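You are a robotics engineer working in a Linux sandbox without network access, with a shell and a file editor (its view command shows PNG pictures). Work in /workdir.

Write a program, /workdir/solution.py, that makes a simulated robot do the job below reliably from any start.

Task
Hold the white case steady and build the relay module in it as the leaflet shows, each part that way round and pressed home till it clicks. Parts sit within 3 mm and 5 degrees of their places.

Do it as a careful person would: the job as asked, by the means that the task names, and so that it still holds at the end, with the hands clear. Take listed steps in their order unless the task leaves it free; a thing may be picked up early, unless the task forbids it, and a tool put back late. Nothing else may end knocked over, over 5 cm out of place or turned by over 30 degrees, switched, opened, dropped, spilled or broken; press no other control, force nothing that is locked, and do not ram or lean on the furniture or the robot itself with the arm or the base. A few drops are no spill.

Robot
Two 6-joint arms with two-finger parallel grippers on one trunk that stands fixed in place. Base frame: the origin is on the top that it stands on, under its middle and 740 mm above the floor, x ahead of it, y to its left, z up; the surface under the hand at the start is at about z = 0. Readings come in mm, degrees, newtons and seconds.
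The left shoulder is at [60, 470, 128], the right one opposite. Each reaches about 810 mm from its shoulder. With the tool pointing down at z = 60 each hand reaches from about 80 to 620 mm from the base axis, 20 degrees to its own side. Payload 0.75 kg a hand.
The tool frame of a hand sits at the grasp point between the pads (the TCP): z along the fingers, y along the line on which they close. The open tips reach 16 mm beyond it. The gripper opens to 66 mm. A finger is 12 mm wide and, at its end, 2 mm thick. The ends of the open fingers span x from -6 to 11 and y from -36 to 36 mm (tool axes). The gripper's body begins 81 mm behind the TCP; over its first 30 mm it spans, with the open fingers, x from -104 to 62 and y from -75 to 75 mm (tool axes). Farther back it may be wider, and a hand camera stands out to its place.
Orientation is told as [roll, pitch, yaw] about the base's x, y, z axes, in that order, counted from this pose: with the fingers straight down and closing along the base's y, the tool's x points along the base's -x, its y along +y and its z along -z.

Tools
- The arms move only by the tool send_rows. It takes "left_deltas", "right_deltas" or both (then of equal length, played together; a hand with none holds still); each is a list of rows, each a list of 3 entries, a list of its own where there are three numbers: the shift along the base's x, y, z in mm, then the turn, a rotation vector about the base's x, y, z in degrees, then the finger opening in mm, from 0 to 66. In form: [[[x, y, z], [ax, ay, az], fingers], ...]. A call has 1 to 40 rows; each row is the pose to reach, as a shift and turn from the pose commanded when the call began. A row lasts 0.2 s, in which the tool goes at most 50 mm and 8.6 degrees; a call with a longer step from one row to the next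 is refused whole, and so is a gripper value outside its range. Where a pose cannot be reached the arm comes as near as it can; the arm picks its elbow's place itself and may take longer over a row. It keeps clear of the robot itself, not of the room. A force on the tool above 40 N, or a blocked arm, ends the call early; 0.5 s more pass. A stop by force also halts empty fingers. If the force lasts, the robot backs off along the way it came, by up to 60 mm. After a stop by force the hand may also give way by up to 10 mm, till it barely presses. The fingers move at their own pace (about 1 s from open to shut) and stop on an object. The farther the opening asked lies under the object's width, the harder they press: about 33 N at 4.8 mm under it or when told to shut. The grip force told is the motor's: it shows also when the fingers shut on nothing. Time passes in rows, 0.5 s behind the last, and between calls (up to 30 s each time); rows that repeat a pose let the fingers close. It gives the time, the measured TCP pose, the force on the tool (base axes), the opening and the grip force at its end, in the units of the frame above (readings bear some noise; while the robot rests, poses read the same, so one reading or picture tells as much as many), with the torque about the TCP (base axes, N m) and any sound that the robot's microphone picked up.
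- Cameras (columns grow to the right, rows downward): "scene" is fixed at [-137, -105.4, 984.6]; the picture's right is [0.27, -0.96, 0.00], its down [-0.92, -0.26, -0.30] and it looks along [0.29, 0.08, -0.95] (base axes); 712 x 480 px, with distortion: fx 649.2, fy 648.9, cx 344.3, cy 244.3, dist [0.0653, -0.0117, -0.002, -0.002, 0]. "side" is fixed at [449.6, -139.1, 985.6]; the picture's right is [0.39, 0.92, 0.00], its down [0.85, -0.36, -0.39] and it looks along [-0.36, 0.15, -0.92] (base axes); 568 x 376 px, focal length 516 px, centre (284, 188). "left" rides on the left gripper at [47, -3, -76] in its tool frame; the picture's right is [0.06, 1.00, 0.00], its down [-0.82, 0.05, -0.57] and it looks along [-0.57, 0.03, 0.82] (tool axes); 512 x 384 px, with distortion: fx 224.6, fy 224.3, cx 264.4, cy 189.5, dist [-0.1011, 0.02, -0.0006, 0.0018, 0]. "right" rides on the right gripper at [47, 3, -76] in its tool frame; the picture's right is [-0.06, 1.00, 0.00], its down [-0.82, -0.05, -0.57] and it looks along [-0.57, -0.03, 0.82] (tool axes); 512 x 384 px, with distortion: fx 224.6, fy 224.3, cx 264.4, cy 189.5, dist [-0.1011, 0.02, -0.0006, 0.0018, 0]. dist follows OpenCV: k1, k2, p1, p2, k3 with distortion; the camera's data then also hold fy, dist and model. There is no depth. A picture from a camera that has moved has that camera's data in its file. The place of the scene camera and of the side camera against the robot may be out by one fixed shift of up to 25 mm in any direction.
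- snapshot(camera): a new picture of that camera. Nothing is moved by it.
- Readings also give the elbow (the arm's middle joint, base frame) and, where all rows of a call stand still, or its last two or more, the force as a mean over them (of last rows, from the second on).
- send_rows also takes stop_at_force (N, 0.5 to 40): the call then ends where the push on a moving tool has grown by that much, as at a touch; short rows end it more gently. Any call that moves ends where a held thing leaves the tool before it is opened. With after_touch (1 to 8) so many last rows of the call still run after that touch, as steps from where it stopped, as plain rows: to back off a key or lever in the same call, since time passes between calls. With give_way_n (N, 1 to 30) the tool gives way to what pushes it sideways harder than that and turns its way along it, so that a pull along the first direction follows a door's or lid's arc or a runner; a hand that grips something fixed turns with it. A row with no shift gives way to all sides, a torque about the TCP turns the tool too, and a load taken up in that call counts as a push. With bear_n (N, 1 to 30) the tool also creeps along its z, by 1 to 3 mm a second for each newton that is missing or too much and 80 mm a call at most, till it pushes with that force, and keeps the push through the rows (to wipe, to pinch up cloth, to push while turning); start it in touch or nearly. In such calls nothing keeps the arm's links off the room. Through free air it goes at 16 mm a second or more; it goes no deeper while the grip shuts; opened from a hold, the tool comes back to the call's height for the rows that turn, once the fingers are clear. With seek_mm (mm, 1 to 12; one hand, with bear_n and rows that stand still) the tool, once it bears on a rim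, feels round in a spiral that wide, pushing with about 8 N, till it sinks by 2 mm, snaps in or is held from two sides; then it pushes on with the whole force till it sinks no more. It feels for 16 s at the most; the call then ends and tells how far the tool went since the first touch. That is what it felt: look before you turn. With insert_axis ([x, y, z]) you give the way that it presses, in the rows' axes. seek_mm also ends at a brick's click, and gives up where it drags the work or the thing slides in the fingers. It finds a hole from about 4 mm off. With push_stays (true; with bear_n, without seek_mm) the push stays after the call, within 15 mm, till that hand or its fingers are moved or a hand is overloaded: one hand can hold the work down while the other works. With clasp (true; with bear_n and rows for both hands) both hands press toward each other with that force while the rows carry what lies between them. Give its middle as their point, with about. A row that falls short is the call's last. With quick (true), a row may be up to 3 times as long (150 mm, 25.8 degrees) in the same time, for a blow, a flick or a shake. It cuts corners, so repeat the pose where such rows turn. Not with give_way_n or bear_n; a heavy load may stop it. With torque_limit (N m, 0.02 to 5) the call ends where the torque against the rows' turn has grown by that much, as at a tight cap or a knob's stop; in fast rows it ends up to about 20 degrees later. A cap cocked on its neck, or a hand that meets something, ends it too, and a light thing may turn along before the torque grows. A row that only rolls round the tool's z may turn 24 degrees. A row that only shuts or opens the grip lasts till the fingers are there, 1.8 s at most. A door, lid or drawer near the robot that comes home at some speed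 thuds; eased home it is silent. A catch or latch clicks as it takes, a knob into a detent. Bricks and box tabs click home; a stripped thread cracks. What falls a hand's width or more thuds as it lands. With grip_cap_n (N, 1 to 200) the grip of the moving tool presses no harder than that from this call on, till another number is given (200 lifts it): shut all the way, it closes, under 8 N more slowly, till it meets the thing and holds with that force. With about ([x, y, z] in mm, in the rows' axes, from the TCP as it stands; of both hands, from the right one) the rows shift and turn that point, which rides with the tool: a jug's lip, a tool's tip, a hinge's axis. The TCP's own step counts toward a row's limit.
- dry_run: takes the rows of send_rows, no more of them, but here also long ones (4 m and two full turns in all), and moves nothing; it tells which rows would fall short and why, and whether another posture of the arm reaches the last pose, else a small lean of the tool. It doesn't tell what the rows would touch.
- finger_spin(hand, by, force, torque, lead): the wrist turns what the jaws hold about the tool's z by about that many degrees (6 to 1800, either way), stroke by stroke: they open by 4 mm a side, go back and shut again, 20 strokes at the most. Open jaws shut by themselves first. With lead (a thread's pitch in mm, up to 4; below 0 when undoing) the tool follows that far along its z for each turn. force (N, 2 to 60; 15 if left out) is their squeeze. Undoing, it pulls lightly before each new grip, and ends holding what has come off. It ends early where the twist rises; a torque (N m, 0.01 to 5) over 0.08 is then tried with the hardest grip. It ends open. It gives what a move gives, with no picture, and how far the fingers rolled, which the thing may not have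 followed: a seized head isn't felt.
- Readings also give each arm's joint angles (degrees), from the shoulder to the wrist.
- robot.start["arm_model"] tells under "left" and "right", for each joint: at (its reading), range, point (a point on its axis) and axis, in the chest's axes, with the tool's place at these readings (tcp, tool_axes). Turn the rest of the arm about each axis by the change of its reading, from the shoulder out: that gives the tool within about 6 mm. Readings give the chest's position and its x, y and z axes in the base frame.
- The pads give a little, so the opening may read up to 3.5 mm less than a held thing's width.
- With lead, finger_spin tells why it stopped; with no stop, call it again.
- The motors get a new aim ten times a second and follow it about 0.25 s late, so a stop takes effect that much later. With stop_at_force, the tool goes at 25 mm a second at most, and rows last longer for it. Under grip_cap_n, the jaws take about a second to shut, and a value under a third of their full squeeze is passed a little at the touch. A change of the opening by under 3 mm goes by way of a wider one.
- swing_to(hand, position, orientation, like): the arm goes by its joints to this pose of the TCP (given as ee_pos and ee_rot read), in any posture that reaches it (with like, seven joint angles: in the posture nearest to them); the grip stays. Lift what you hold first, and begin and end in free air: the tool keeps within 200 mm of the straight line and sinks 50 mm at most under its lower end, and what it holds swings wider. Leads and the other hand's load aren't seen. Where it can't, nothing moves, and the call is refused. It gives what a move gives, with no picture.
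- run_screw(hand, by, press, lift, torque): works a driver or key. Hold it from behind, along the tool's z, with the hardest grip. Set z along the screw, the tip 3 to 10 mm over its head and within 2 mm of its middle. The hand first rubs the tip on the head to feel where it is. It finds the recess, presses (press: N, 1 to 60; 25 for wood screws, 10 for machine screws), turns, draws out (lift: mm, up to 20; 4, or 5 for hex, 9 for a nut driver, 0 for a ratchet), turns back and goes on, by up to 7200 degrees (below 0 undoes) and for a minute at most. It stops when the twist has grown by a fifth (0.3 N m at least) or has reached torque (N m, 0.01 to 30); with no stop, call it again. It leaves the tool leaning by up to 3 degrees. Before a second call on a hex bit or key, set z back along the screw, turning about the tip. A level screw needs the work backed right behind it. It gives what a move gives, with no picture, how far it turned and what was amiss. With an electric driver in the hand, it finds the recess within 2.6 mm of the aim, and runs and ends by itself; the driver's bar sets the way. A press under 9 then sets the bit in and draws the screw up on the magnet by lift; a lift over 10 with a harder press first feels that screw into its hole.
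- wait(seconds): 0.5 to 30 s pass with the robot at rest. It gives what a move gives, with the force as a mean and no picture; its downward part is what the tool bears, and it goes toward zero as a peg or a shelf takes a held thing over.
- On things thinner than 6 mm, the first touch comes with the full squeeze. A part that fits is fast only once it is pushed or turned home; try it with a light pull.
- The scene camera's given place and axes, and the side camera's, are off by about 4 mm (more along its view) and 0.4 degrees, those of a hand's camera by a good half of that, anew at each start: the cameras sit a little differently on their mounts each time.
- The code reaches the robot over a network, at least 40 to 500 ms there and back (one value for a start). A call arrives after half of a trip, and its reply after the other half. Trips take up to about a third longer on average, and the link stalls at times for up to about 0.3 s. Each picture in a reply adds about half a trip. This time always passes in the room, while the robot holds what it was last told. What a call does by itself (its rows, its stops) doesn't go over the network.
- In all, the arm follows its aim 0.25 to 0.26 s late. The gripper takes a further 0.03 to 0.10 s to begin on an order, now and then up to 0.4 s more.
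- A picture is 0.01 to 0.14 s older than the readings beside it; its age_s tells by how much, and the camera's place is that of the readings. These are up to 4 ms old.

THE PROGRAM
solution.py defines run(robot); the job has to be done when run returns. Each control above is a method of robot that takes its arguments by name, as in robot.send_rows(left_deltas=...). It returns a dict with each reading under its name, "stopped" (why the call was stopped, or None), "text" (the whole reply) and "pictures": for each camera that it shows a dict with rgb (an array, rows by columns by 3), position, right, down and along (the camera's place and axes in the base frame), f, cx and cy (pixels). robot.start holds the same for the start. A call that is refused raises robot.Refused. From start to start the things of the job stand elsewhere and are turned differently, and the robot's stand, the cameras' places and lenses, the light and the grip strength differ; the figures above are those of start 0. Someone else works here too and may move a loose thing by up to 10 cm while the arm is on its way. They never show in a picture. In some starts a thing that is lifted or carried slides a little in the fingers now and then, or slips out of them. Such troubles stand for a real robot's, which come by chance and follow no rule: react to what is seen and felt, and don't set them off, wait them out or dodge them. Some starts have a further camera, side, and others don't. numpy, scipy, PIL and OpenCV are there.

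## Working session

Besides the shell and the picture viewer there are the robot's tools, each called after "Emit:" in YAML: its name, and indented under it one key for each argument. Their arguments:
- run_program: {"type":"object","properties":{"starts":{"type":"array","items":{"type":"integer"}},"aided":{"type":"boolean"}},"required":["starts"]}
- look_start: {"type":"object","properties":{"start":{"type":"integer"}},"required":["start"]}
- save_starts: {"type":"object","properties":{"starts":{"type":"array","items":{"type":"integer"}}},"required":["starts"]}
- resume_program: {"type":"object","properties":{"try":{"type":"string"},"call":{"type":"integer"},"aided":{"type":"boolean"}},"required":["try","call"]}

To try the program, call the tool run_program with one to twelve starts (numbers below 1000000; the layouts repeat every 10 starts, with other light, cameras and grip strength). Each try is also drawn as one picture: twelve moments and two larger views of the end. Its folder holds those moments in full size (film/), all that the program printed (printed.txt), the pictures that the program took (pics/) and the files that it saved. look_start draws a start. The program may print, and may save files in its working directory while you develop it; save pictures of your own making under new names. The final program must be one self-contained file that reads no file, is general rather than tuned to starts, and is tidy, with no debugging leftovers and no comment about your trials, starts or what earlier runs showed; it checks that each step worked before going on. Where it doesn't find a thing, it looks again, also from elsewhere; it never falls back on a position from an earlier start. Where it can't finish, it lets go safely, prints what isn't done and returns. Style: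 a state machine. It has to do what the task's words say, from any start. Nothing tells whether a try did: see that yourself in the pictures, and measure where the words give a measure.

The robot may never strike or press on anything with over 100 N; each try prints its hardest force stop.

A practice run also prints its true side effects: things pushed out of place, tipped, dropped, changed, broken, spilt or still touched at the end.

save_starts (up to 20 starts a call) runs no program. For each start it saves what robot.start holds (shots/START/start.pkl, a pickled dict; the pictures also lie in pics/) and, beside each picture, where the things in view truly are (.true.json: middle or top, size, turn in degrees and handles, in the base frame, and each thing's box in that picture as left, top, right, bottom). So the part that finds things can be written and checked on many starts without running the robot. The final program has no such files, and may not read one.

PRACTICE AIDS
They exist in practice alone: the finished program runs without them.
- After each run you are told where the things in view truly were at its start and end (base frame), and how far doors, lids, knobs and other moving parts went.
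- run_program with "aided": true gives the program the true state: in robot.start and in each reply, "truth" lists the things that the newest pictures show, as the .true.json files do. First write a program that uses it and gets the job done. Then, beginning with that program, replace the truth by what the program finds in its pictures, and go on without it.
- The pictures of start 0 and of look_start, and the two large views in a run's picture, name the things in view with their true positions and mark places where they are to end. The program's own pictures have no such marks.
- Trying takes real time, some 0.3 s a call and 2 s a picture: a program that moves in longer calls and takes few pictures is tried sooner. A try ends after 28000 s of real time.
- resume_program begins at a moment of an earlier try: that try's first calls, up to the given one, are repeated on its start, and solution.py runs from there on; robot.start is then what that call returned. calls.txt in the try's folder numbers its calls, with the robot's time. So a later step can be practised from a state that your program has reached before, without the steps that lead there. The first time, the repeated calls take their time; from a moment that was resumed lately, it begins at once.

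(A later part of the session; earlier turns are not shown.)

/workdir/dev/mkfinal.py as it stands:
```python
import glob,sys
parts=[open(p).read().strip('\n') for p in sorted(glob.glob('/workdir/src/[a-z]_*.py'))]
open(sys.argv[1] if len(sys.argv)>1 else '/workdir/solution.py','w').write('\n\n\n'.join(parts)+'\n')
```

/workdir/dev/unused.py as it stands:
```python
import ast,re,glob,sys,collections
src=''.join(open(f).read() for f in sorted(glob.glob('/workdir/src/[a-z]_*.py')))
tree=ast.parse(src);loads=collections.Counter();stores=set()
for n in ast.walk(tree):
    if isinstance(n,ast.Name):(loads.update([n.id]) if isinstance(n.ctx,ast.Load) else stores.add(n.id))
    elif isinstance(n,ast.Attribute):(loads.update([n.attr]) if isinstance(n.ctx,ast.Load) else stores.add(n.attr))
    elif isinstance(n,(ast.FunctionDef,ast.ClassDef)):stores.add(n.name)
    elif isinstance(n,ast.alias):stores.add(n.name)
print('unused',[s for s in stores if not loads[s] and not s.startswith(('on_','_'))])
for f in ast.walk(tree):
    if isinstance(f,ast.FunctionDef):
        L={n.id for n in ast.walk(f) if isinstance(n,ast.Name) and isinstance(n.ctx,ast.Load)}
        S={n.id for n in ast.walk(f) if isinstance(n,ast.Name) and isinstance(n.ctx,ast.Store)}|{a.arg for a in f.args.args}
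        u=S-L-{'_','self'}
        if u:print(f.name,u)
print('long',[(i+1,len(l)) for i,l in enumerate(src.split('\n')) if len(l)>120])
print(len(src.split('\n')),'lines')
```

Emit:
run_program:
  starts: [123,126,130,131,132,134,137]

```text
start 123: the program ran to its end; ended at 811 s after 561 calls; force stops 0; side effects: rm case is still touched; picture: runs/061_start123/film.png
truly, at the start (base frame, mm): white module case middle [194.0, 22.0, 7.0], turned -101.0 degrees; green relay board middle [45.0, 249.0, 28.0], turned -95.0 degrees; orange relay middle [246.0, -148.0, 21.0], turned -68.0 degrees; blue relay middle [282.0, -238.0, 21.0], turned -68.0 degrees; blue relay middle [264.0, -193.0, 21.0], turned -68.0 degrees; orange relay middle [300.0, -282.0, 21.0], turned -68.0 degrees; silver converter module middle [205.0, -208.0, 20.0], turned -68.0 degrees; red radio module middle [189.0, -167.0, 22.0], turned -68.0 degrees; yellow fuse middle [220.0, -243.0, 19.0], turned -68.0 degrees; grey module hood middle [197.0, 290.0, 24.0], turned -122.0 degrees; black display middle [242.0, -299.0, 15.0], turned -68.0 degrees; green terminal plug middle [96.0, -48.0, 7.0], turned -71.0 degrees; green terminal plug middle [64.0, -191.0, 7.0], turned -108.0 degrees; green terminal plug middle [26.0, -252.0, 7.0], turned 74.0 degrees; green terminal plug middle [122.0, -367.0, 7.0], turned 80.0 degrees; leaflet middle [491.0, 94.0, 133.0], turned -93.0 degrees
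truly, at the end (base frame, mm): white module case middle [190.0, 21.0, 9.0], turned -118.0 degrees; green relay board middle [189.0, 20.0, 26.0], turned -118.0 degrees; orange relay middle [219.0, 76.0, 32.0], turned -118.0 degrees; blue relay middle [203.0, 45.0, 31.0], turned -118.0 degrees; blue relay middle [211.0, 60.0, 31.0], turned -118.0 degrees; orange relay middle [195.0, 31.0, 30.0], turned -119.0 degrees; silver converter module middle [177.0, -4.0, 28.0], turned -119.0 degrees; red radio module middle [168.0, -21.0, 30.0], turned -118.0 degrees; yellow fuse middle [159.0, -35.0, 27.0], turned -119.0 degrees; grey module hood middle [197.0, 290.0, 24.0], turned -122.0 degrees; black display middle [244.0, -298.0, 15.0], turned -69.0 degrees; green terminal plug middle [96.0, -48.0, 7.0], turned -71.0 degrees; green terminal plug middle [64.0, -191.0, 7.0], turned -108.0 degrees; green terminal plug middle [26.0, -252.0, 7.0], turned 74.0 degrees; green terminal plug middle [122.0, -367.0, 7.0], turned 80.0 degrees; parts holder middle [250.0, -225.0, 6.0], turned -69.0 degrees
{'orange relay 1': 118.74189871412455, 'fuse': 94.02790339063874}
no side
ALIGN: dropped
hunt 127 orange relay 1 [260.  -83.2] (1, None, array([258.9, -81.6,   6.2])) []
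righting orange relay 1 1 right 16 y180p-0 [  90.  -130.     0.     0.     0.   -88.2] 0s
hunt 152 orange relay 1 [  90.  -130.8] (1, None, array([  88.1, -132. ,    6.2])) []
righting orange relay 1 1 right 16 y180p-50 [  95.3 -126.7   15.8   25.3  -87.4   25.3] 0s
STAND_UP: swing_to was refused: it found no way there; nothing moved
SET_DOWN: swing_to was refused: it found no way there; nothing moved
righting orange relay 1 1 right 16 y0p-0 [ 140.  -280.     0.     0.     0.    75.1] 5s
hunt 245 orange relay 1 [ 147.2 -271.2] (1, None, array([ 139.8, -281.2,    6.2])) []
righting orange relay 1 1 right 16 y0p40 [ 144.6 -284.3   15.8  -33.8  -85.3  -33.8] 0s
hunt 266 orange relay 1 [ 140.4 -280.4] None []
hunt 268 orange relay 1 [190.   0.] None []
hunt 274 orange relay 1 [ 190. -150.] (0, None, array([ 141.4, -280.9,   15.8])) []
ALIGN: dropped
hunt 462 fuse [ 311.6 -129.6] (1, None, array([ 313.7, -127.9,    6. ])) []
righting fuse 1 right 10 y0p36 [ 143.7 -234.7   13.8  -40.8  -83.1  -40.8] 1s
hunt 488 fuse [ 142.  -226.8] (0, None, array([ 137.2, -226.1,   13.8])) []
Not done: hood, display, front left plug, front right plug, back right plug, back left plug
real 908s cpu 95s

start 126: the program ran to its end; ended at 457 s after 280 calls; force stops 0; side effects: none; picture: runs/061_start126/film.png
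truly, at the start (base frame, mm): white module case middle [187.0, 30.0, 7.0], turned -67.0 degrees; green relay board middle [-15.0, 231.0, 28.0], turned -110.0 degrees; orange relay middle [266.0, -163.0, 21.0], turned -88.0 degrees; blue relay middle [269.0, -259.0, 21.0], turned -88.0 degrees; blue relay middle [267.0, -211.0, 21.0], turned -88.0 degrees; orange relay middle [270.0, -307.0, 21.0], turned -88.0 degrees; silver converter module middle [207.0, -205.0, 20.0], turned -88.0 degrees; red radio module middle [206.0, -161.0, 22.0], turned -88.0 degrees; yellow fuse middle [208.0, -243.0, 19.0], turned -88.0 degrees; grey module hood middle [196.0, 259.0, 24.0], turned -121.0 degrees; black display middle [210.0, -303.0, 15.0], turned -88.0 degrees; green terminal plug middle [89.0, -126.0, 7.0], turned -95.0 degrees; green terminal plug middle [42.0, -226.0, 7.0], turned -57.0 degrees; green terminal plug middle [7.0, -300.0, 7.0], turned 81.0 degrees; green terminal plug middle [-43.0, -245.0, 7.0], turned 82.0 degrees; leaflet middle [445.0, -12.0, 133.0], turned -97.0 degrees
truly, at the end (base frame, mm): 
{'blue relay 1': 71.73368280914113, 'fuse': 100.22520893838066}
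no side
ALIGN: dropped
hunt 134 blue relay 1 [ 195.2 -177.2] (5, 'tray', array([ 202.1, -174.2,   27.4])) []
righting blue relay 1 5 right 15 y-90p-12 [ 140.  -180.     0.     0.     0.   -86.4] 0s
hunt 163 blue relay 1 [ 146.8 -176. ] (4, 'tray', array([ 275. , -254.7,   26. ])) []
STAND_UP: there is no room to stand the blue relay 1 up
hunt 176 blue relay 1 [ 146.  -176.8] (0, 'tray', array([ 269.9, -254.1,   27.3])) []
CHOOSE: there is no room to put the blue relay 1 in
CHOOSE: there is no room to put the blue relay 1 in
CHOOSE: there is no room to put the blue relay 1 in
CHOOSE: there is no room to put the blue relay 1 in
CHOOSE: there is no room to put the blue relay 1 in
CHOOSE: there is no room to put the blue relay 1 in
CHOOSE: there is no room to put the blue relay 1 in
CHOOSE: there is no room to put the blue relay 1 in
CHOOSE: there is no room to put the blue relay 1 in
CHOOSE: there is no room to put the blue relay 1 in
CHOOSE: there is no room to put the blue relay 1 in
CHOOSE: there is no room to put the blue relay 1 in
Not done: blue relay 1, blue relay 2, orange relay 2, converter, fuse, radio, hood, display, front left plug, front right plug, back right plug, back left plug
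real 430s cpu 73s

start 130: the program ran to its end; ended at 799 s after 465 calls; force stops 0; side effects: rm case is still touched; picture: runs/061_start130/film.png
truly, at the start (base frame, mm): white module case middle [167.0, 38.0, 7.0], turned -64.0 degrees; green relay board middle [55.0, 281.0, 28.0], turned -89.0 degrees; orange relay middle [203.0, -155.0, 21.0], turned -76.0 degrees; blue relay middle [226.0, -248.0, 21.0], turned -76.0 degrees; blue relay middle [215.0, -201.0, 21.0], turned -76.0 degrees; orange relay middle [238.0, -295.0, 21.0], turned -76.0 degrees; silver converter module middle [155.0, -208.0, 20.0], turned -76.0 degrees; red radio module middle [144.0, -165.0, 22.0], turned -76.0 degrees; yellow fuse middle [164.0, -245.0, 19.0], turned -76.0 degrees; grey module hood middle [224.0, 262.0, 24.0], turned -103.0 degrees; black display middle [178.0, -303.0, 15.0], turned -76.0 degrees; green terminal plug middle [-67.0, -113.0, 7.0], turned -80.0 degrees; green terminal plug middle [64.0, -202.0, 7.0], turned -64.0 degrees; green terminal plug middle [-2.0, -259.0, 7.0], turned 53.0 degrees; green terminal plug middle [-30.0, -343.0, 7.0], turned 121.0 degrees; leaflet middle [384.0, 120.0, 133.0], turned -90.0 degrees
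truly, at the end (base frame, mm): white module case middle [168.0, 32.0, 9.0], turned -65.0 degrees; green relay board middle [168.0, 32.0, 27.0], turned -65.0 degrees; orange relay middle [142.0, 88.0, 32.0], turned -65.0 degrees; blue relay middle [156.0, 57.0, 32.0], turned -65.0 degrees; blue relay middle [148.0, 73.0, 32.0], turned -65.0 degrees; orange relay middle [163.0, 42.0, 31.0], turned -65.0 degrees; silver converter module middle [179.0, 8.0, 29.0], turned -65.0 degrees; red radio module middle [188.0, -10.0, 30.0], turned -64.0 degrees; yellow fuse middle [195.0, -25.0, 27.0], turned -65.0 degrees; grey module hood middle [224.0, 262.0, 24.0], turned -103.0 degrees; black display middle [178.0, -303.0, 15.0], turned -76.0 degrees; green terminal plug middle [-67.0, -113.0, 7.0], turned -80.0 degrees; green terminal plug middle [64.0, -202.0, 7.0], turned -64.0 degrees; green terminal plug middle [-2.0, -259.0, 7.0], turned 53.0 degrees; green terminal plug middle [-30.0, -343.0, 7.0], turned 121.0 degrees; plate rest middle [55.0, 282.0, 6.0], turned -89.0 degrees
{'blue relay 1': 120.36043223098821, 'converter': 105.94636721956108}
ALIGN: dropped
hunt 149 blue relay 1 [ 233.6 -114.4] (1, None, array([ 236.1, -113.7,    6.2])) []
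righting blue relay 1 1 right 16 y-90p-0 [ 290.  -180.     0.     0.     0.   -84.7] 0s
hunt 175 blue relay 1 [ 288.  -178.8] (1, None, array([ 290.5, -179.6,    6.2])) []
righting blue relay 1 1 right 16 y0p40 [ 293.7 -185.    15.8  -42.   -82.7  -42. ] 0s
hunt 203 blue relay 1 [ 289.2 -176. ] (0, None, array([ 290.8, -176.8,   15.8])) []
ALIGN: dropped
hunt 316 converter [259.2  20. ] (2, None, array([263.6,  17.7,   7.9])) []
righting converter 2 right 9 y0p-30 [ 290.  -180.     0.     0.     0.   -42.8] 0s
hunt 343 converter [ 286.  -175.2] (2, None, array([ 287.7, -177. ,    7.9])) []
righting converter 2 right 16 y180p-50 [ 295.7 -185.4   14.3  -34.   -85.3  -34. ] 0s
hunt 370 converter [ 290. -184.] (0, None, array([ 294.1, -180.6,   14.3])) []
Not done: hood, display, front left plug, front right plug, back right plug, back left plug
real 958s cpu 125s

start 131: the program ran to its end; ended at 954 s after 483 calls; force stops 0; side effects: none; picture: runs/061_start131/film.png
truly, at the start (base frame, mm): white module case middle [111.0, 19.0, 7.0], turned -93.0 degrees; green relay board middle [9.0, 252.0, 28.0], turned -63.0 degrees; orange relay middle [268.0, -165.0, 21.0], turned -114.0 degrees; blue relay middle [230.0, -253.0, 21.0], turned -114.0 degrees; blue relay middle [249.0, -209.0, 21.0], turned -114.0 degrees; orange relay middle [210.0, -297.0, 21.0], turned -114.0 degrees; silver converter module middle [197.0, -178.0, 20.0], turned -114.0 degrees; red radio module middle [215.0, -138.0, 22.0], turned -114.0 degrees; yellow fuse middle [182.0, -213.0, 19.0], turned -114.0 degrees; grey module hood middle [244.0, 174.0, 24.0], turned -58.0 degrees; black display middle [158.0, -268.0, 15.0], turned -114.0 degrees; green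 terminal plug middle [90.0, -140.0, 7.0], turned -64.0 degrees; green terminal plug middle [62.0, -232.0, 7.0], turned -96.0 degrees; green terminal plug middle [-9.0, -142.0, 7.0], turned 118.0 degrees; green terminal plug middle [65.0, -286.0, 7.0], turned 66.0 degrees; carton of rail clips middle [520.0, 455.0, 28.0], turned -86.0 degrees
truly, at the end (base frame, mm): white module case middle [124.0, 33.0, 7.0], turned -93.0 degrees; green relay board middle [124.0, 33.0, 24.0], turned -93.0 degrees; orange relay middle [128.0, 96.0, 28.0], turned -93.0 degrees; blue relay middle [126.0, 62.0, 28.0], turned -93.0 degrees; blue relay middle [127.0, 79.0, 28.0], turned -93.0 degrees; orange relay middle [125.0, 45.0, 28.0], turned -95.0 degrees; silver converter module middle [267.0, -88.0, 8.0], turned 71.0 degrees; red radio module middle [215.0, -138.0, 22.0], turned -114.0 degrees; yellow fuse middle [181.0, -212.0, 19.0], turned -114.0 degrees; grey module hood middle [244.0, 174.0, 24.0], turned -58.0 degrees; black display middle [157.0, -267.0, 15.0], turned -114.0 degrees; green terminal plug middle [90.0, -140.0, 7.0], turned -64.0 degrees; green terminal plug middle [62.0, -232.0, 7.0], turned -96.0 degrees; green terminal plug middle [-9.0, -142.0, 7.0], turned 118.0 degrees; green terminal plug middle [65.0, -286.0, 7.0], turned 66.0 degrees; parts holder middle [213.0, -220.0, 6.0], turned -114.0 degrees
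{'orange relay 2': 98.76587678881447, 'converter': 110.07845886914231}
no side
ALIGN: dropped
hunt 213 orange relay 2 [ 229.2 -213.2] (0, 'tray', array([ 224.5, -216.7,   27.3])) []
ALIGN: dropped
hunt 272 converter [258.8 -95.6] (1, None, array([264.9, -85.3,   7.9])) []
STAND_UP: there is no room to stand the converter up
hunt 284 converter [256.8 -94. ] (1, None, array([264.5, -85.4,   7.9])) []
STAND_UP: there is no room to stand the converter up
hunt 297 converter [253.6 -95.6] (1, None, array([264.5, -86.2,   7.9])) []
STAND_UP: there is no room to stand the converter up
hunt 310 converter [256.8 -94.4] (1, None, array([264.7, -85.7,   7.9])) []
STAND_UP: there is no room to stand the converter up
hunt 323 converter [256. -96.] (1, None, array([264.3, -85.5,   7.9])) []
STAND_UP: there is no room to stand the converter up
hunt 336 converter [257.6 -93.2] (1, None, array([264.5, -85.9,   7.9])) []
STAND_UP: there is no room to stand the converter up
hunt 349 converter [256.8 -95.6] (4, None, array([272. , -86.7,  15.9])) []
righting converter 4 right 14 y180p-50 [ 295.6 -265.1   14.3   53.8  -77.8   53.8] 0s
STAND_UP: the converter is not where it was
hunt 366 converter [257.2 -95.2] None []
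hunt 372 converter [ 420.4 -268. ] None []
hunt 378 converter [190.   0.] None []
hunt 384 converter [ 190. -150.] None []
hunt 386 converter [190. 170.] None []
hunt 392 converter [ 190. -300.] (2, 'tray', array([ 148. , -278.9,   19.5])) []
STAND_UP: there is no room to stand the converter up
hunt 406 converter [254.4 -95.6] (2, None, array([264.6, -86.4,   7.9])) []
STAND_UP: there is no room to stand the converter up
hunt 419 converter [256.4 -95.6] (2, None, array([264.9, -86.4,   7.9])) []
STAND_UP: there is no room to stand the converter up
hunt 433 converter [256.8 -94.8] (2, None, array([264.6, -86.5,   7.9])) []
STAND_UP: there is no room to stand the converter up
hunt 446 converter [255.2 -95.6] (2, None, array([263.5, -86.3,   7.9])) []
STAND_UP: there is no room to stand the converter up
hunt 459 converter [256. -96.] (3, None, array([261.6, -89. ,  15.9])) []
righting converter 3 right 7 y0p45 [ 94.7 195.2  14.3  56.3 -76.6  56.3] 0s
STAND_UP: the converter is not where it was
hunt 477 converter [255.6 -96.4] (2, None, array([262.7, -86.2,   7.9])) []
STAND_UP: there is no room to stand the converter up
Not done: converter, fuse, radio, hood, display, front left plug, front right plug, back right plug, back left plug
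real 972s cpu 179s

start 132: the program ran to its end; ended at 718 s after 442 calls; force stops 0; side effects: rm case is still touched; picture: runs/061_start132/film.png
truly, at the start (base frame, mm): white module case middle [181.0, 22.0, 7.0], turned -56.0 degrees; green relay board middle [48.0, 278.0, 28.0], turned -118.0 degrees; orange relay middle [315.0, -244.0, 21.0], turned -125.0 degrees; blue relay middle [261.0, -323.0, 21.0], turned -125.0 degrees; blue relay middle [288.0, -283.0, 21.0], turned -125.0 degrees; orange relay middle [233.0, -362.0, 21.0], turned -125.0 degrees; silver converter module middle [243.0, -243.0, 20.0], turned -125.0 degrees; red radio module middle [268.0, -206.0, 22.0], turned -125.0 degrees; yellow fuse middle [222.0, -274.0, 19.0], turned -125.0 degrees; grey module hood middle [224.0, 274.0, 24.0], turned -69.0 degrees; black display middle [187.0, -323.0, 15.0], turned -125.0 degrees; green terminal plug middle [102.0, -156.0, 7.0], turned -121.0 degrees; green terminal plug middle [33.0, -155.0, 7.0], turned -121.0 degrees; green terminal plug middle [66.0, -216.0, 7.0], turned 101.0 degrees; green terminal plug middle [56.0, -278.0, 7.0], turned 55.0 degrees; leaflet middle [465.0, 107.0, 133.0], turned -106.0 degrees
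truly, at the end (base frame, mm): white module case middle [178.0, 17.0, 7.0], turned -58.0 degrees; green relay board middle [178.0, 17.0, 24.0], turned -58.0 degrees; orange relay middle [144.0, 70.0, 29.0], turned -58.0 degrees; blue relay middle [162.0, 41.0, 28.0], turned -58.0 degrees; blue relay middle [153.0, 56.0, 28.0], turned -58.0 degrees; orange relay middle [171.0, 27.0, 28.0], turned -57.0 degrees; silver converter module middle [192.0, -6.0, 27.0], turned -58.0 degrees; red radio module middle [202.0, -23.0, 29.0], turned -58.0 degrees; yellow fuse middle [211.0, -37.0, 26.0], turned -57.0 degrees; grey module hood middle [224.0, 274.0, 24.0], turned -69.0 degrees; black display middle [184.0, -325.0, 15.0], turned -125.0 degrees; green terminal plug middle [94.0, -162.0, 7.0], turned -120.0 degrees; green terminal plug middle [33.0, -155.0, 7.0], turned -121.0 degrees; green terminal plug middle [66.0, -216.0, 7.0], turned 101.0 degrees; green terminal plug middle [56.0, -278.0, 7.0], turned 55.0 degrees; plate rest middle [48.0, 278.0, 6.0], turned -118.0 degrees
{'orange relay 1': 89.76580273655964, 'converter': 118.2657910749926}
no side
ALIGN: dropped
hunt 108 orange relay 1 [ 371.6 -205.2] (3, None, array([ 387.5, -202.6,   14.4])) []
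righting orange relay 1 3 right 16 y0p40 [ 302.8 -136.6   15.8  -21.3  -88.2  -21.3] 0s
hunt 135 orange relay 1 [ 284.8 -134. ] (0, None, array([ 291.6, -131.3,   15.8])) []
ALIGN: dropped
hunt 312 converter [  74.  -118.4] (0, None, array([  75.3, -116.4,   14.3])) []
Not done: hood, display, front left plug, front right plug, back right plug, back left plug
real 849s cpu 61s

start 134: the program ran to its end; ended at 838 s after 509 calls; force stops 0; side effects: rm case is still touched; picture: runs/061_start134/film.png
truly, at the start (base frame, mm): white module case middle [156.0, 26.0, 7.0], turned -56.0 degrees; green relay board middle [-6.0, 260.0, 28.0], turned -69.0 degrees; orange relay middle [210.0, -179.0, 21.0], turned -79.0 degrees; blue relay middle [228.0, -273.0, 21.0], turned -79.0 degrees; blue relay middle [219.0, -226.0, 21.0], turned -79.0 degrees; orange relay middle [237.0, -320.0, 21.0], turned -79.0 degrees; silver converter module middle [158.0, -230.0, 20.0], turned -79.0 degrees; red radio module middle [150.0, -186.0, 22.0], turned -79.0 degrees; yellow fuse middle [165.0, -267.0, 19.0], turned -79.0 degrees; grey module hood middle [216.0, 321.0, 24.0], turned -109.0 degrees; black display middle [177.0, -326.0, 15.0], turned -79.0 degrees; green terminal plug middle [-14.0, -90.0, 7.0], turned -114.0 degrees; green terminal plug middle [20.0, -154.0, 7.0], turned -116.0 degrees; green terminal plug middle [-40.0, -235.0, 7.0], turned 71.0 degrees; green terminal plug middle [8.0, -229.0, 7.0], turned 117.0 degrees; leaflet middle [420.0, 60.0, 133.0], turned -97.0 degrees
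truly, at the end (base frame, mm): white module case middle [158.0, 25.0, 7.0], turned -56.0 degrees; green relay board middle [158.0, 25.0, 24.0], turned -56.0 degrees; orange relay middle [123.0, 77.0, 28.0], turned 124.0 degrees; blue relay middle [142.0, 49.0, 28.0], turned -55.0 degrees; blue relay middle [133.0, 63.0, 28.0], turned -56.0 degrees; orange relay middle [152.0, 35.0, 28.0], turned -56.0 degrees; silver converter module middle [173.0, 3.0, 27.0], turned -56.0 degrees; red radio module middle [184.0, -13.0, 29.0], turned -55.0 degrees; yellow fuse middle [194.0, -27.0, 26.0], turned -56.0 degrees; grey module hood middle [216.0, 321.0, 24.0], turned -109.0 degrees; black display middle [181.0, -327.0, 15.0], turned -77.0 degrees; green terminal plug middle [-14.0, -90.0, 7.0], turned -114.0 degrees; green terminal plug middle [20.0, -154.0, 7.0], turned -116.0 degrees; green terminal plug middle [-40.0, -235.0, 7.0], turned 71.0 degrees; green terminal plug middle [8.0, -229.0, 7.0], turned 117.0 degrees; plate rest middle [-7.0, 260.0, 6.0], turned -69.0 degrees
{'orange relay 1': 120.54922021284352, 'converter': 77.48292640065962}
no side
ALIGN: dropped
hunt 89 orange relay 1 [198.8 -41.2] (5, None, array([  97.2, -117.9,   15.8])) []
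righting orange relay 1 5 right 16 y180p-50 [ 104.9 -124.8   14.4   15.1  -89.1   15.1] 0s
hunt 116 orange relay 1 [  92.  -125.6] (3, None, array([  87.6, -126.1,   14.4])) []
righting orange relay 1 3 right 16 y180p-50 [ 103.6 -125.4   15.8   14.7  -89.1   14.7] 0s
hunt 141 orange relay 1 [  92.4 -125.2] (0, None, array([  90.2, -126.2,   15.8])) []
ALIGN: dropped
hunt 303 converter [ 238.4 -331.2] (2, 'tray', array([ 235.5, -331.2,   19.5])) []
righting converter 2 right 16 y0p-0 [  40.  -280.     0.     0.     0.    85.7] 1s
hunt 332 converter [  40.  -270.8] (2, None, array([  39.1, -271.1,    7.9])) []
righting converter 2 right 16 y180p-0 [  40.  -280.     0.     0.     0.   116.3] 2s
hunt 371 converter [  38.  -271.2] (2, None, array([  39.2, -277.5,    7.9])) []
righting converter 2 right 16 y0p40 [  47.9 -280.3   14.3   -1.8  -90.    -1.8] 0s
hunt 398 converter [  38.4 -275.2] (0, None, array([  38. , -275.5,   14.3])) []
Not done: hood, display, front left plug, front right plug, back right plug, back left plug
real 974s cpu 96s

start 137: the program ran to its end; ended at 932 s after 512 calls; force stops 0; side effects: rm case is still touched; picture: runs/061_start137/film.png
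truly, at the start (base frame, mm): white module case middle [186.0, 52.0, 7.0], turned -104.0 degrees; green relay board middle [55.0, 269.0, 28.0], turned -105.0 degrees; orange relay middle [228.0, -158.0, 21.0], turned -93.0 degrees; blue relay middle [223.0, -254.0, 21.0], turned -93.0 degrees; blue relay middle [225.0, -206.0, 21.0], turned -93.0 degrees; orange relay middle [220.0, -302.0, 21.0], turned -93.0 degrees; silver converter module middle [166.0, -195.0, 20.0], turned -93.0 degrees; red radio module middle [168.0, -151.0, 22.0], turned -93.0 degrees; yellow fuse middle [164.0, -233.0, 19.0], turned -93.0 degrees; grey module hood middle [215.0, 304.0, 24.0], turned -112.0 degrees; black display middle [161.0, -293.0, 15.0], turned -93.0 degrees; green terminal plug middle [73.0, -49.0, 7.0], turned -82.0 degrees; green terminal plug middle [55.0, -133.0, 7.0], turned -63.0 degrees; green terminal plug middle [72.0, -283.0, 7.0], turned 78.0 degrees; green terminal plug middle [69.0, -201.0, 7.0], turned 122.0 degrees; leaflet middle [431.0, 11.0, 133.0], turned -105.0 degrees
truly, at the end (base frame, mm): white module case middle [186.0, 42.0, 7.0], turned -114.0 degrees; green relay board middle [186.0, 42.0, 24.0], turned -114.0 degrees; orange relay middle [212.0, 99.0, 28.0], turned -114.0 degrees; blue relay middle [198.0, 68.0, 29.0], turned -114.0 degrees; blue relay middle [205.0, 83.0, 29.0], turned -114.0 degrees; orange relay middle [191.0, 52.0, 28.0], turned -114.0 degrees; silver converter module middle [175.0, 16.0, 27.0], turned -114.0 degrees; red radio module middle [167.0, 0.0, 29.0], turned -114.0 degrees; yellow fuse middle [161.0, -16.0, 26.0], turned -114.0 degrees; grey module hood middle [215.0, 304.0, 24.0], turned -112.0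 degrees; black display middle [161.0, -292.0, 15.0], turned -93.0 degrees; green terminal plug middle [73.0, -49.0, 7.0], turned -82.0 degrees; green terminal plug middle [56.0, -132.0, 7.0], turned -62.0 degrees; green terminal plug middle [72.0, -283.0, 7.0], turned 78.0 degrees; green terminal plug middle [70.0, -206.0, 7.0], turned 115.0 degrees; plate rest middle [55.0, 269.0, 6.0], turned -105.0 degrees
{'orange relay 1': 65.80029433146522, 'fuse': 106.26181010200105}
no side
ALIGN: dropped
hunt 139 orange relay 1 [ 229.2 -104. ] (1, None, array([ 231.3, -106.1,    6.2])) []
righting orange relay 1 1 right 16 y0p-0 [ 290.  -280.     0.     0.     0.   -88.7] 0s
hunt 165 orange relay 1 [ 288.8 -276.8] (1, None, array([ 292.6, -280.5,    6.2])) []
righting orange relay 1 1 right 16 y180p-50 [ 289.9 -273.8   15.7   70.1  -68.8   70.1] 0s
hunt 191 orange relay 1 [ 290.4 -276.4] (0, None, array([ 291.9, -279.3,   15.8])) []
ALIGN: dropped
hunt 384 fuse [   6.8 -132.8] (2, None, array([   5.7, -135.6,    6. ])) []
righting fuse 2 right 16 y0p-0 [ 290.  -230.     0.    -0.    -0.   -96.5] 2s
hunt 417 fuse [ 286.8 -229.2] (2, None, array([ 288.9, -227.9,    6. ])) []
righting fuse 2 right 16 y0p40 [ 290.4 -224.    13.8   66.2  -71.2   66.2] 0s
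hunt 444 fuse [ 290.  -235.2] (0, None, array([ 292.3, -237.1,   13.7])) []
Not done: hood, display, front left plug, front right plug, back right plug, back left plug
real 997s cpu 91s
```

```bash
cd /workdir; python dev/unused.py; python dev/mkfinal.py; wc solution.py; awk 'length>120' solution.py | wc -l; grep -n "def hunt" -A60 src/*.py | head -120
```

```text
unused ['numpy']
long []
2745 lines
  2764  16250 136716 solution.py
0
src/h_job.py:346:    def hunt(self, parts, point):
src/h_job.py-347-        """Looks round a point for a part that may have toppled, and then right at it from two sides."""
src/h_job.py-348-        part, view, views, ways = parts[0], self.look_at(point, 0), [], []
src/h_job.py-349-        score, point = next(iter(self.glimpses(view, part, point, 130) if view else []), (0, None))
src/h_job.py-350-        for spin in (90, 0) if score > GOOD_GLIMPSE else ():
src/h_job.py-351-            view = self.look_at(point, spin)
src/h_job.py-352-            if found := view and self.ways_of_lying(view, part, point):
src/h_job.py-353-                views, ways, point = views + [view], ways + found, found[0].seen[:2, 3]
src/h_job.py-354-        rated = [[self.rate_lying(view, part, way.face, way.seen) for view in views] for way in ways]
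src/h_job.py-355-        fits = max(rated, key=lambda fits: sum(one.quality for one in fits), default=[])
src/h_job.py-356-        if sum(one.quality for one in fits) > 2 * GOOD_FIND:
src/h_job.py-357-            best, view = max(zip(fits, views), key=lambda pair: pair[0].quality)
src/h_job.py-358-            part.face, (part.host, height) = best.face, self.ground_at(best.seen[:2, 3], best.seen[2, 3])
src/h_job.py-359-            part.guesses.append(best.face)
src/h_job.py-360-            self.note(view, part, best)
src/h_job.py-361-            if part.host:
src/h_job.py-362-                part.place = inverse(part.host.pose()) @ upright(*part.pose()[:2, 3], height, yaw_of(part.pose()))
src/h_job.py-363-
src/h_job.py-364-    def find(self, things, views):
src/h_job.py-365-        """Finds things of one kind by a hand's camera: where the fixed cameras suggest, else all over the table."""
src/h_job.py-366-        points = [(0.5, thing.pose()[:2, 3]) for thing in things if thing.place is not None]
src/h_job.py-367-        may_topple, hints = any(thing.may_topple for thing in things), []
src/h_job.py-368-        for thing in things:
src/h_job.py-369-            thing.forget()
src/h_job.py-370-        for view in views:
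src/h_job.py-371-            if may_topple:
src/h_job.py-372-                points += self.glimpses(view, things[0], *TABLE)[:2]
src/h_job.py-373-            else:
src/h_job.py-374-                hints += [(found, view) for found in self.search(view, things[0], *TABLE, count=3 + len(things))]
src/h_job.py-375-        points += [(found.quality, found.seen[:2, 3]) for found, _ in hints] + [(0.25, spot) for spot in SCAN]
src/h_job.py-376-        tried = []
src/h_job.py-377-        for point in [point for quality, point in sorted(points, key=lambda pair: -pair[0]) if quality >= 0.25]:
src/h_job.py-378-            left = [thing for thing in things if thing.place is None]
src/h_job.py-379-            covered = tried + [thing.pose()[:2, 3] for thing in things if thing not in left]
src/h_job.py-380-            if left and all(norm(point - other) > 35 for other in covered):
src/h_job.py-381-                tried.append(point)
src/h_job.py-382-                (self.hunt if may_topple else self.look_round)(left, point)
src/h_job.py-383-        for thing, view in itertools.product(things, views):
src/h_job.py-384-            if thing.place is None:
src/h_job.py-385-                thing.may_topple |= thing.kind == 'plug'
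src/h_job.py-386-                raise Trouble(f'the {thing.name} is nowhere to be seen')
src/h_job.py-387-            for found in [found for found, source in hints if source is view]:
src/h_job.py-388-                error = step_between(thing.pose(), view.pose @ found.pose)
src/h_job.py-389-                is_same = norm(error[:2]) < 20 + norm(thing.shape.high) / 2 and norm(error[3:]) < 15
src/h_job.py-390-                if is_same and found.quality > GOOD_FIND:
src/h_job.py-391-                    self.chart.confirm(thing, Sighting(view, found.pose))
src/h_job.py-392-                    break
src/h_job.py-393-
src/h_job.py-394-    def find_leaflet(self, views):
src/h_job.py-395-        """The leaflet only has to be kept clear of: where no fixed camera shows it clearly, a rough fit will do."""
src/h_job.py-396-        leaflet = self.things['leaflet']
src/h_job.py-397-
src/h_job.py-398-        def best_in(view):
src/h_job.py-399-            return next(iter(self.search(view, leaflet, *BEHIND, np.arange(-132, -47, 6.0))), Fit(None))
src/h_job.py-400-
src/h_job.py-401-        best, view = max(((best_in(view), view) for view in views), key=lambda pair: pair[0].quality)
src/h_job.py-402-        if best.quality > CLEAR_FIT:
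src/h_job.py-403-            return self.note(view, leaflet, best)
src/h_job.py-404-        best = max([best] + [best_in(self.look(arm)) for arm in self.arms.values()], key=lambda one: one.quality)
src/h_job.py-405-        if best.quality > 0.3:
src/h_job.py-406-            leaflet.put(None, upright(*best.seen[:2, 3], 0, yaw_of(best.seen)))
```

```bash
cd /workdir; cp -r src old/src_15; cp solution.py old/final_15.py; sed -n 225,346p src/h_job.py; grep -n "class Thing" -A75 src/*.py | cut -d- -f3- | head -130
```

```text
        if isinstance(thing.host, Arm):
            thing.place = arm.mount @ found.pose
        elif thing.host:
            thing.place = inverse(thing.host.pose(arm)) @ view.pose @ found.pose
        else:
            sighting = Sighting(view, found.pose)
            if charted:
                self.chart.add(thing, sighting)
            if arm:
                thing.seen[arm] = sighting

    def search_near(self, view, thing):
        pose = thing.pose()
        yaws = ALL_YAWS if thing.is_upright_plug else yaw_of(pose) + np.arange(-24, 25, 8)
        return self.search(view, thing, pose[:2, 3], 40, yaws, 2)

    def track(self, view, thing, level, enough=GOOD_FIT):
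        """Follows a thing that should be very near where it was last seen; farther off, where it fits badly there."""
        found = [self.measure(view, thing, level)]
        if found[0].support < enough:
            found += [self.measure(view, thing, WIDE)]
        if found[-1].support < enough and not thing.host:
            found += [one for one in self.search_near(view, thing) if one.quality > GOOD_FIND]
        best = max(found, key=lambda one: one.support)
        if best.support < GOOD_FIT:
            raise Missing(thing)
        self.note(view, thing, best, charted=False)

    def watch(self, view, part, level=HELD_STILL, enough=0.55):
        """Follows a held part, which can only slide and tip between the pads."""
        best = still = self.measure(view, part, level)

        def worth(found):
            alike = likeness(part.shape, view, found.pose, *part.first_look) if part.first_look else 0.0
            tipped = norm(step_between(still.pose, found.pose)[3:])
            return found.support + alike / 2 - (0.16 + 0.008 * tipped) * (found is not still)

        if still.support < enough:
            slid = [self.measure(view, part, loose) for loose in HELD_LOOSE]
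            best = max([still] + [found for found in slid if found.support > GOOD_FIT], key=worth)
        if best is not still or level is JUST_TAKEN:
            self.note(view, part, best)
        if level is JUST_TAKEN:
            part.first_look = view, best.pose

    def spot(self, view, thing):
        """Finds a thing again that should lie about where it was."""
        found = [(self.rate_all_ways if thing.is_upright_plug else self.rate)(view, thing, thing.pose())]
        if found[0].quality < CLEAR_FIT:
            found += self.search_near(view, thing)
        best = max(found, key=lambda one: one.quality)
        if best.quality < (0.6 if best.support > 0.65 else 1) * GOOD_FIND:
            raise Missing(thing)
        self.note(view, thing, best)

    def look_at(self, point, spin):
        """A view of a point from the nearer free hand that can get there."""
        nearer_first = sorted(self.arms.values(), key=lambda arm: norm(shoulder(arm.hand)[:2] - point))
        for arm in sorted(nearer_first, key=lambda arm: bool(self.load(arm))):
            pose = self.lookout(arm, point, spin)
            if pose is not None and self.try_to_go(arm, pose):
                return self.look(arm)
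        return None

    def look_round(self, things, point):
        """Looks round a point for things of one kind, and again from another side at a find that is in doubt."""
        things, kind = list(things), things[0].kind
        for spin in (0, 90):
            view, doubtful = self.look_at(point, spin), []
            for found in self.search(view, things[0], point, 130, count=5 + len(things)) if view else []:
                if things and found.quality > 0.35 and not self.is_taken(things[0], found.seen):
                    is_clear = found.in_sight > 0.55 and (found.lead > 0.08 or kind == 'plug')
                    if is_clear and found.quality > SURE_FIND.get(kind, GOOD_FIND):
                        self.note(view, things.pop(0), found)
                    else:
                        doubtful.append(found)
            if not things or not doubtful:
                return
            point = doubtful[0].seen[:2, 3]

    def stray_colours(self, view, part):
        """The colours of a view for a part that may lie anywhere; the display is told by its screen."""
        main = NAMES.index('screen') if part.kind == 'display' else part.shape.colours[0]
        bodies = [(thing.shape, inverse(view.pose) @ thing.pose(view.eye.arm)) for thing in self.known() if thing.shape]
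        return self.colours(view).for_stray(FAMILY[main], bodies)

    def glimpses(self, view, part, middle, reach):
        """Scores and points where a part's colours show that may have toppled, the best first."""
        colours, level, faces = self.stray_colours(view, part), np.eye(4), (0,) if part.kind == 'display' else (0, 1)
        groups = [[(lying(part.kind, face), level)] for face in faces]
        found = [(score, pose[:2, 3]) for group in groups
                 for score, pose in candidates(colours, group, level, [*middle, 6], reach, ALL_YAWS[::2], 2)]
        return sorted(found, key=lambda pair: -pair[0])

    def ground_at(self, point, overhang=0.0):
        """What a part that fell on a point lies on, and how high."""
        for base in (self.tray, self.things['hood'], self.case):
            if base in self.known() and not isinstance(base.host, Arm):
                level = base.pose()[2, 3]
                if box_gaps(np.array([[*point, level + 7, 0]]), base.boxes())[0] < overhang:
                    return self.things['board'] if base is self.case else base, level + base.shape.high[2]
        return None, 0.0

    def rate_lying(self, view, part, face, guess):
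        part.face = face
        found = self.rate(view, part, guess)
        found.face, found.quality = face, found.quality * 0.88 ** part.guesses.count(face)
        if part.kind == 'plug' and is_wrong_side_up(view, found.pose @ resting(SHAPES['plug'], FACES[face])):
            found.quality *= 0.7
        return found

    def ways_of_lying(self, view, part, point):
        """The likeliest ways in which a part lies near a point, on any of its faces."""
        view.colours, level, found = self.stray_colours(view, part), np.eye(4), []
        middle = [*point, self.ground_at(point)[1]]
        for face in range(len(FACES)):
            for _, pose in candidates(view.colours, [(lying(part.kind, face), level)], level, middle, 24, ALL_YAWS, 1):
                guesses = [pose @ turn(z=angle) for angle in (0, 90, 180, 270)]
                found += [self.rate_lying(view, part, face, guess) for guess in guesses if part.may_lie(face, guess)]
        return sorted(found, key=lambda one: -one.quality)[:5]

    def hunt(self, parts, point):
src/g_things.py:101:class Thing:
    """A thing lies by itself, sits in another, or is held by an arm: its host.

    A part that has toppled has the shape, and the frame, of the way it lies.
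    """

    def __init__(self, name, kind, place=None, host=None):
        self.name, self.kind, self.face, self.may_topple = name, kind, 0, host is not None
        self.floor, self.held_by = RAIL_HEIGHT if kind == 'board' else 0.0, None
        self.guesses = []  # the faces that it was thought to lie on since it fell
        self.last_attitude = np.eye(3)
        self.put(host, place)

    @property
    def shape(self):
        return lying(self.kind, self.face)

    @property
    def is_upright_plug(self):
        return self.kind == 'plug' and not self.face

    def grip(self, yaws=(0, 180), pitches=LEANS):
        if not self.face:
            return GRIPS[self.kind]
        (x, _, z), width = self.shape.pieces[0][1].mean(axis=(0, 1)), 2 * self.shape.high[1]
        return Grip(width, width + 14, (max(x, self.shape.low[0] + 10.5), 0), max(z - 7, 2.5), yaws, pitches)

    def cross_grip(self):
        width = 2 * self.shape.high[0]
        return Grip(width, width + 12, (0, 0), self.grip().tips_z, (90, -90), LEANS)

    def put(self, host, place):
        self.host, self.place = host, place
        self.seen, self.site, self.first_look, self.astray = {}, None, None, False

    def forget(self):
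        """Its place is unknown from now on."""
        if self.root().place is not None:
            self.last_attitude = (self.pose() @ FACES[self.face])[:3, :3]
        self.put(None, None)

    def may_lie(self, face, pose):
        """A part that looks alike both ways round is taken to have turned the shorter way since it was last seen."""
        change = self.last_attitude.T @ (pose @ FACES[face])[:3, :3]
        return self.kind not in TWO_WAY_KINDS or change[0, 0] + change[1, 1] >= 0

    def fall(self):
        """It has left the hand, and has to be looked for below it."""
        self.put(None, above(self.pose(), -self.pose()[2, 3]))
        self.floor, self.astray, self.guesses = 0.0, True, []
        self.may_topple = self.kind not in ('board', 'hood')

    def pose(self, arm=None):
        """Its pose; for an arm, as that arm's camera last saw it."""
        if isinstance(self.host, Thing):
            return self.host.pose(arm) @ self.place
        if self.host:
            return self.host.pose @ self.place
        return self.seen[arm].pose() if arm in self.seen else self.place

    def root(self):
        return self.host.root() if isinstance(self.host, Thing) else self

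    def bulk(self):
        if self.kind in BULKS:
            return [(np.array(b[::2], float), np.array(b[1::2], float)) for b in BULKS[self.kind]]
        return [(self.shape.low, self.shape.high)]

    def boxes(self):
        if self.kind == 'leaflet':
            sheet = self.pose() @ shift(0, -96, 0) @ turn(x=62)
            return [(sheet, np.array([-210.0, 0, -120]), np.array([210.0, 300, 0]))]
        return [(self.pose(), low, high) for low, high in self.bulk()]

    def balls(self):
        """Balls that fill it, in its host's frame."""
```

```bash
cd /workdir; grep -n "def is_taken" -A14 src/*.py | cut -d- -f3-; grep -n "def for_stray" -A28 src/*.py | cut -d- -f3-; grep -n "def known" -A5 src/*.py | cut -d- -f3-; grep -n "no room to stand" -B42 -A22 src/*.py | cut -d- -f3-
```

```text
src/h_job.py:207:    def is_taken(self, thing, pose):
        """Whether another thing is known to lie there."""
        centre = np.r_[apply(pose, [*thing.shape.middle[:2], 6]), 0.0]
        boxes = [box for other in self.known() if other.root() is not thing and other.kind != 'rails'
                 and not isinstance(other.host, Arm) for box in other.boxes()]
        return box_gaps(centre[None], boxes)[0] < 6

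    def search(self, view, thing, middle, reach, yaws=ALL_YAWS, count=3):
        """The likeliest places of a thing that lies on the table, the best first."""
        guesses = candidates(self.colours(view), self.group(thing), shift(z=thing.floor), middle, reach, yaws, count)
        guesses = [(score, pose) for score, pose in guesses if not self.is_taken(thing, pose)]
        rate = self.rate_all_ways if yaws is ALL_YAWS else self.rate
        found = [rate(view, thing, pose) for score, pose in guesses if score > max(0.5, guesses[0][0] - 0.25)]
        return sorted(found, key=lambda one: -one.quality)

src/d_wsearch.py:49:    def for_stray(self, family, bodies):
        """A copy in which a part of one family may lie on any other colour; known bodies of that family are hidden."""
        other = copy.copy(self)
        own = self.maps[..., family] * (1 - self.maps[..., FAMILY[NAMES.index('black')]])
        other.maps = np.dstack([1 - own, self.maps[..., 1:]])
        other.maps[..., family] = own
        other.maps[(self.maps[..., 0] < 0) | self.covered(bodies, [], family)] = -1
        return other

    def covered(self, bodies, balls, family=None):
        view = self.view
        columns, rows = np.meshgrid(*[np.arange(2, side, 4.0) for side in view.size])
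        pixels = (np.c_[columns.ravel(), rows.ravel()] - view.centre) / view.focal
        flat = cv2.undistortPoints(pixels[:, None], np.eye(3), view.dist)[:, 0]
        depth, colour, _ = cast(bodies, np.zeros(3), unit(np.c_[flat, np.ones(len(flat))]))
        hit = np.isfinite(depth) if family is None else FAMILY[colour] == family
        hit = cv2.dilate(hit.reshape(rows.shape).astype(np.uint8), np.ones((3, 3), np.uint8))
        hidden = cv2.resize(hit, tuple(view.size), interpolation=cv2.INTER_NEAREST)
        for ball in balls:
            centre = apply(inverse(view.pose), ball[:3])
            if centre[2] > max(60, 0.6 * norm(centre[:2])):
                radius = int((ball[3] + 8) * view.focal[0] / centre[2])
                cv2.circle(hidden, tuple(int(value) for value in view.project(centre)), radius, 1, -1)
        hidden = hidden > 0
        hidden[[0, -1]] = hidden[:, [0, -1]] = True
        return hidden

    def scores(self, pattern, pose, shifts=np.zeros((1, 3)), doubt=0.07):
        """How well a pattern matches, and how much of it is in sight, for each shift of a pose in the camera's frame.
src/h_job.py:65:    def known(self):
        return [thing for thing in self.things.values() if thing.root().place is not None]

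    def load(self, arm):
        return next((thing for thing in self.things.values() if thing.host is arm), None)

            if self.target:
                return remedy
        if self.plan.take:
            return State.HOLD
        if step.name in self.done:
            self.pops_before[step.name] = self.link.pops
        self.case.astray, parts[0].root().astray = self.tries % 3 == 1, self.tries % 3 == 1 and not self.loads()
        raise Trouble(f'there is no room to put the {step.name} in')

    def on_make_room(self):
        place, hold = self.target
        self.clear_hands()
        self.slides += 1
        self.grasp(hold)
        self.last_place = None
        self.draw(hold, place)
        return State.CHOOSE

    def on_relay(self):
        pick, host, place = self.target
        self.clear_hands()
        self.pick(pick)
        self.relays += 1
        self.lay(pick.thing, host, place)
        return State.CHOOSE

    def on_set_down(self):
        """Lays a part that is badly held on the table, to take it afresh."""
        self.clear_hands()
        for part in self.loads():
            self.lay(part, *self.spare_place(part))
        self.misfits = 0
        return State.CHOOSE

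    def on_stand_up(self):
        """Takes a toppled part one move nearer to standing on the table, and then looks how it lies."""
        self.clear_hands()
        part = self.toppled()[0]
        pick, place = self.righting(part)
        if pick is None:
            for thing in [part] + [plug for plug in self.plugs if plug.host is None]:
                thing.astray = norm(step_between(part.pose(), thing.pose())[:2]) < 50
src/k_job.py:188:            raise Trouble(f'there is no room to stand the {part.name} up')
        self.pick(pick)
        self.lay(part, None, place)
        part.fall()
        self.tries += 1
        return State.CHOOSE

    def on_hold(self):
        if self.plan.hold is not self.hold:
            self.clear_hands()
            self.hold_case(self.plan.hold)
        return State.PICK

    def on_pick(self):
        step, part = self.step, self.part
        self.clicks_before, self.pops_before[step.name] = self.link.clicks, self.link.pops
        self.repeats += step.name in self.done
        if part.host is self.case:
            self.grasp(self.plan.take)
            part.put(self.arms[step.hand], inverse(self.arms[step.hand].pose) @ part.pose(self.arms[step.hand]))
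            return State.PRESS
        if not isinstance(part.host, Arm):
            if step.hides_case:
```

```bash
cd /workdir; ls; d=$(ls -d runs/*061* tries/*061* */061* 2>/dev/null | head -20); echo $d
```

```text
__pycache__
dev
old
pics
runs
shots
solution.py
src
start0
v
runs/061_start123 runs/061_start123 runs/061_start126 runs/061_start126 runs/061_start130 runs/061_start130 runs/061_start131 runs/061_start131 runs/061_start132 runs/061_start132 runs/061_start134 runs/061_start134 runs/061_start137 runs/061_start137
```

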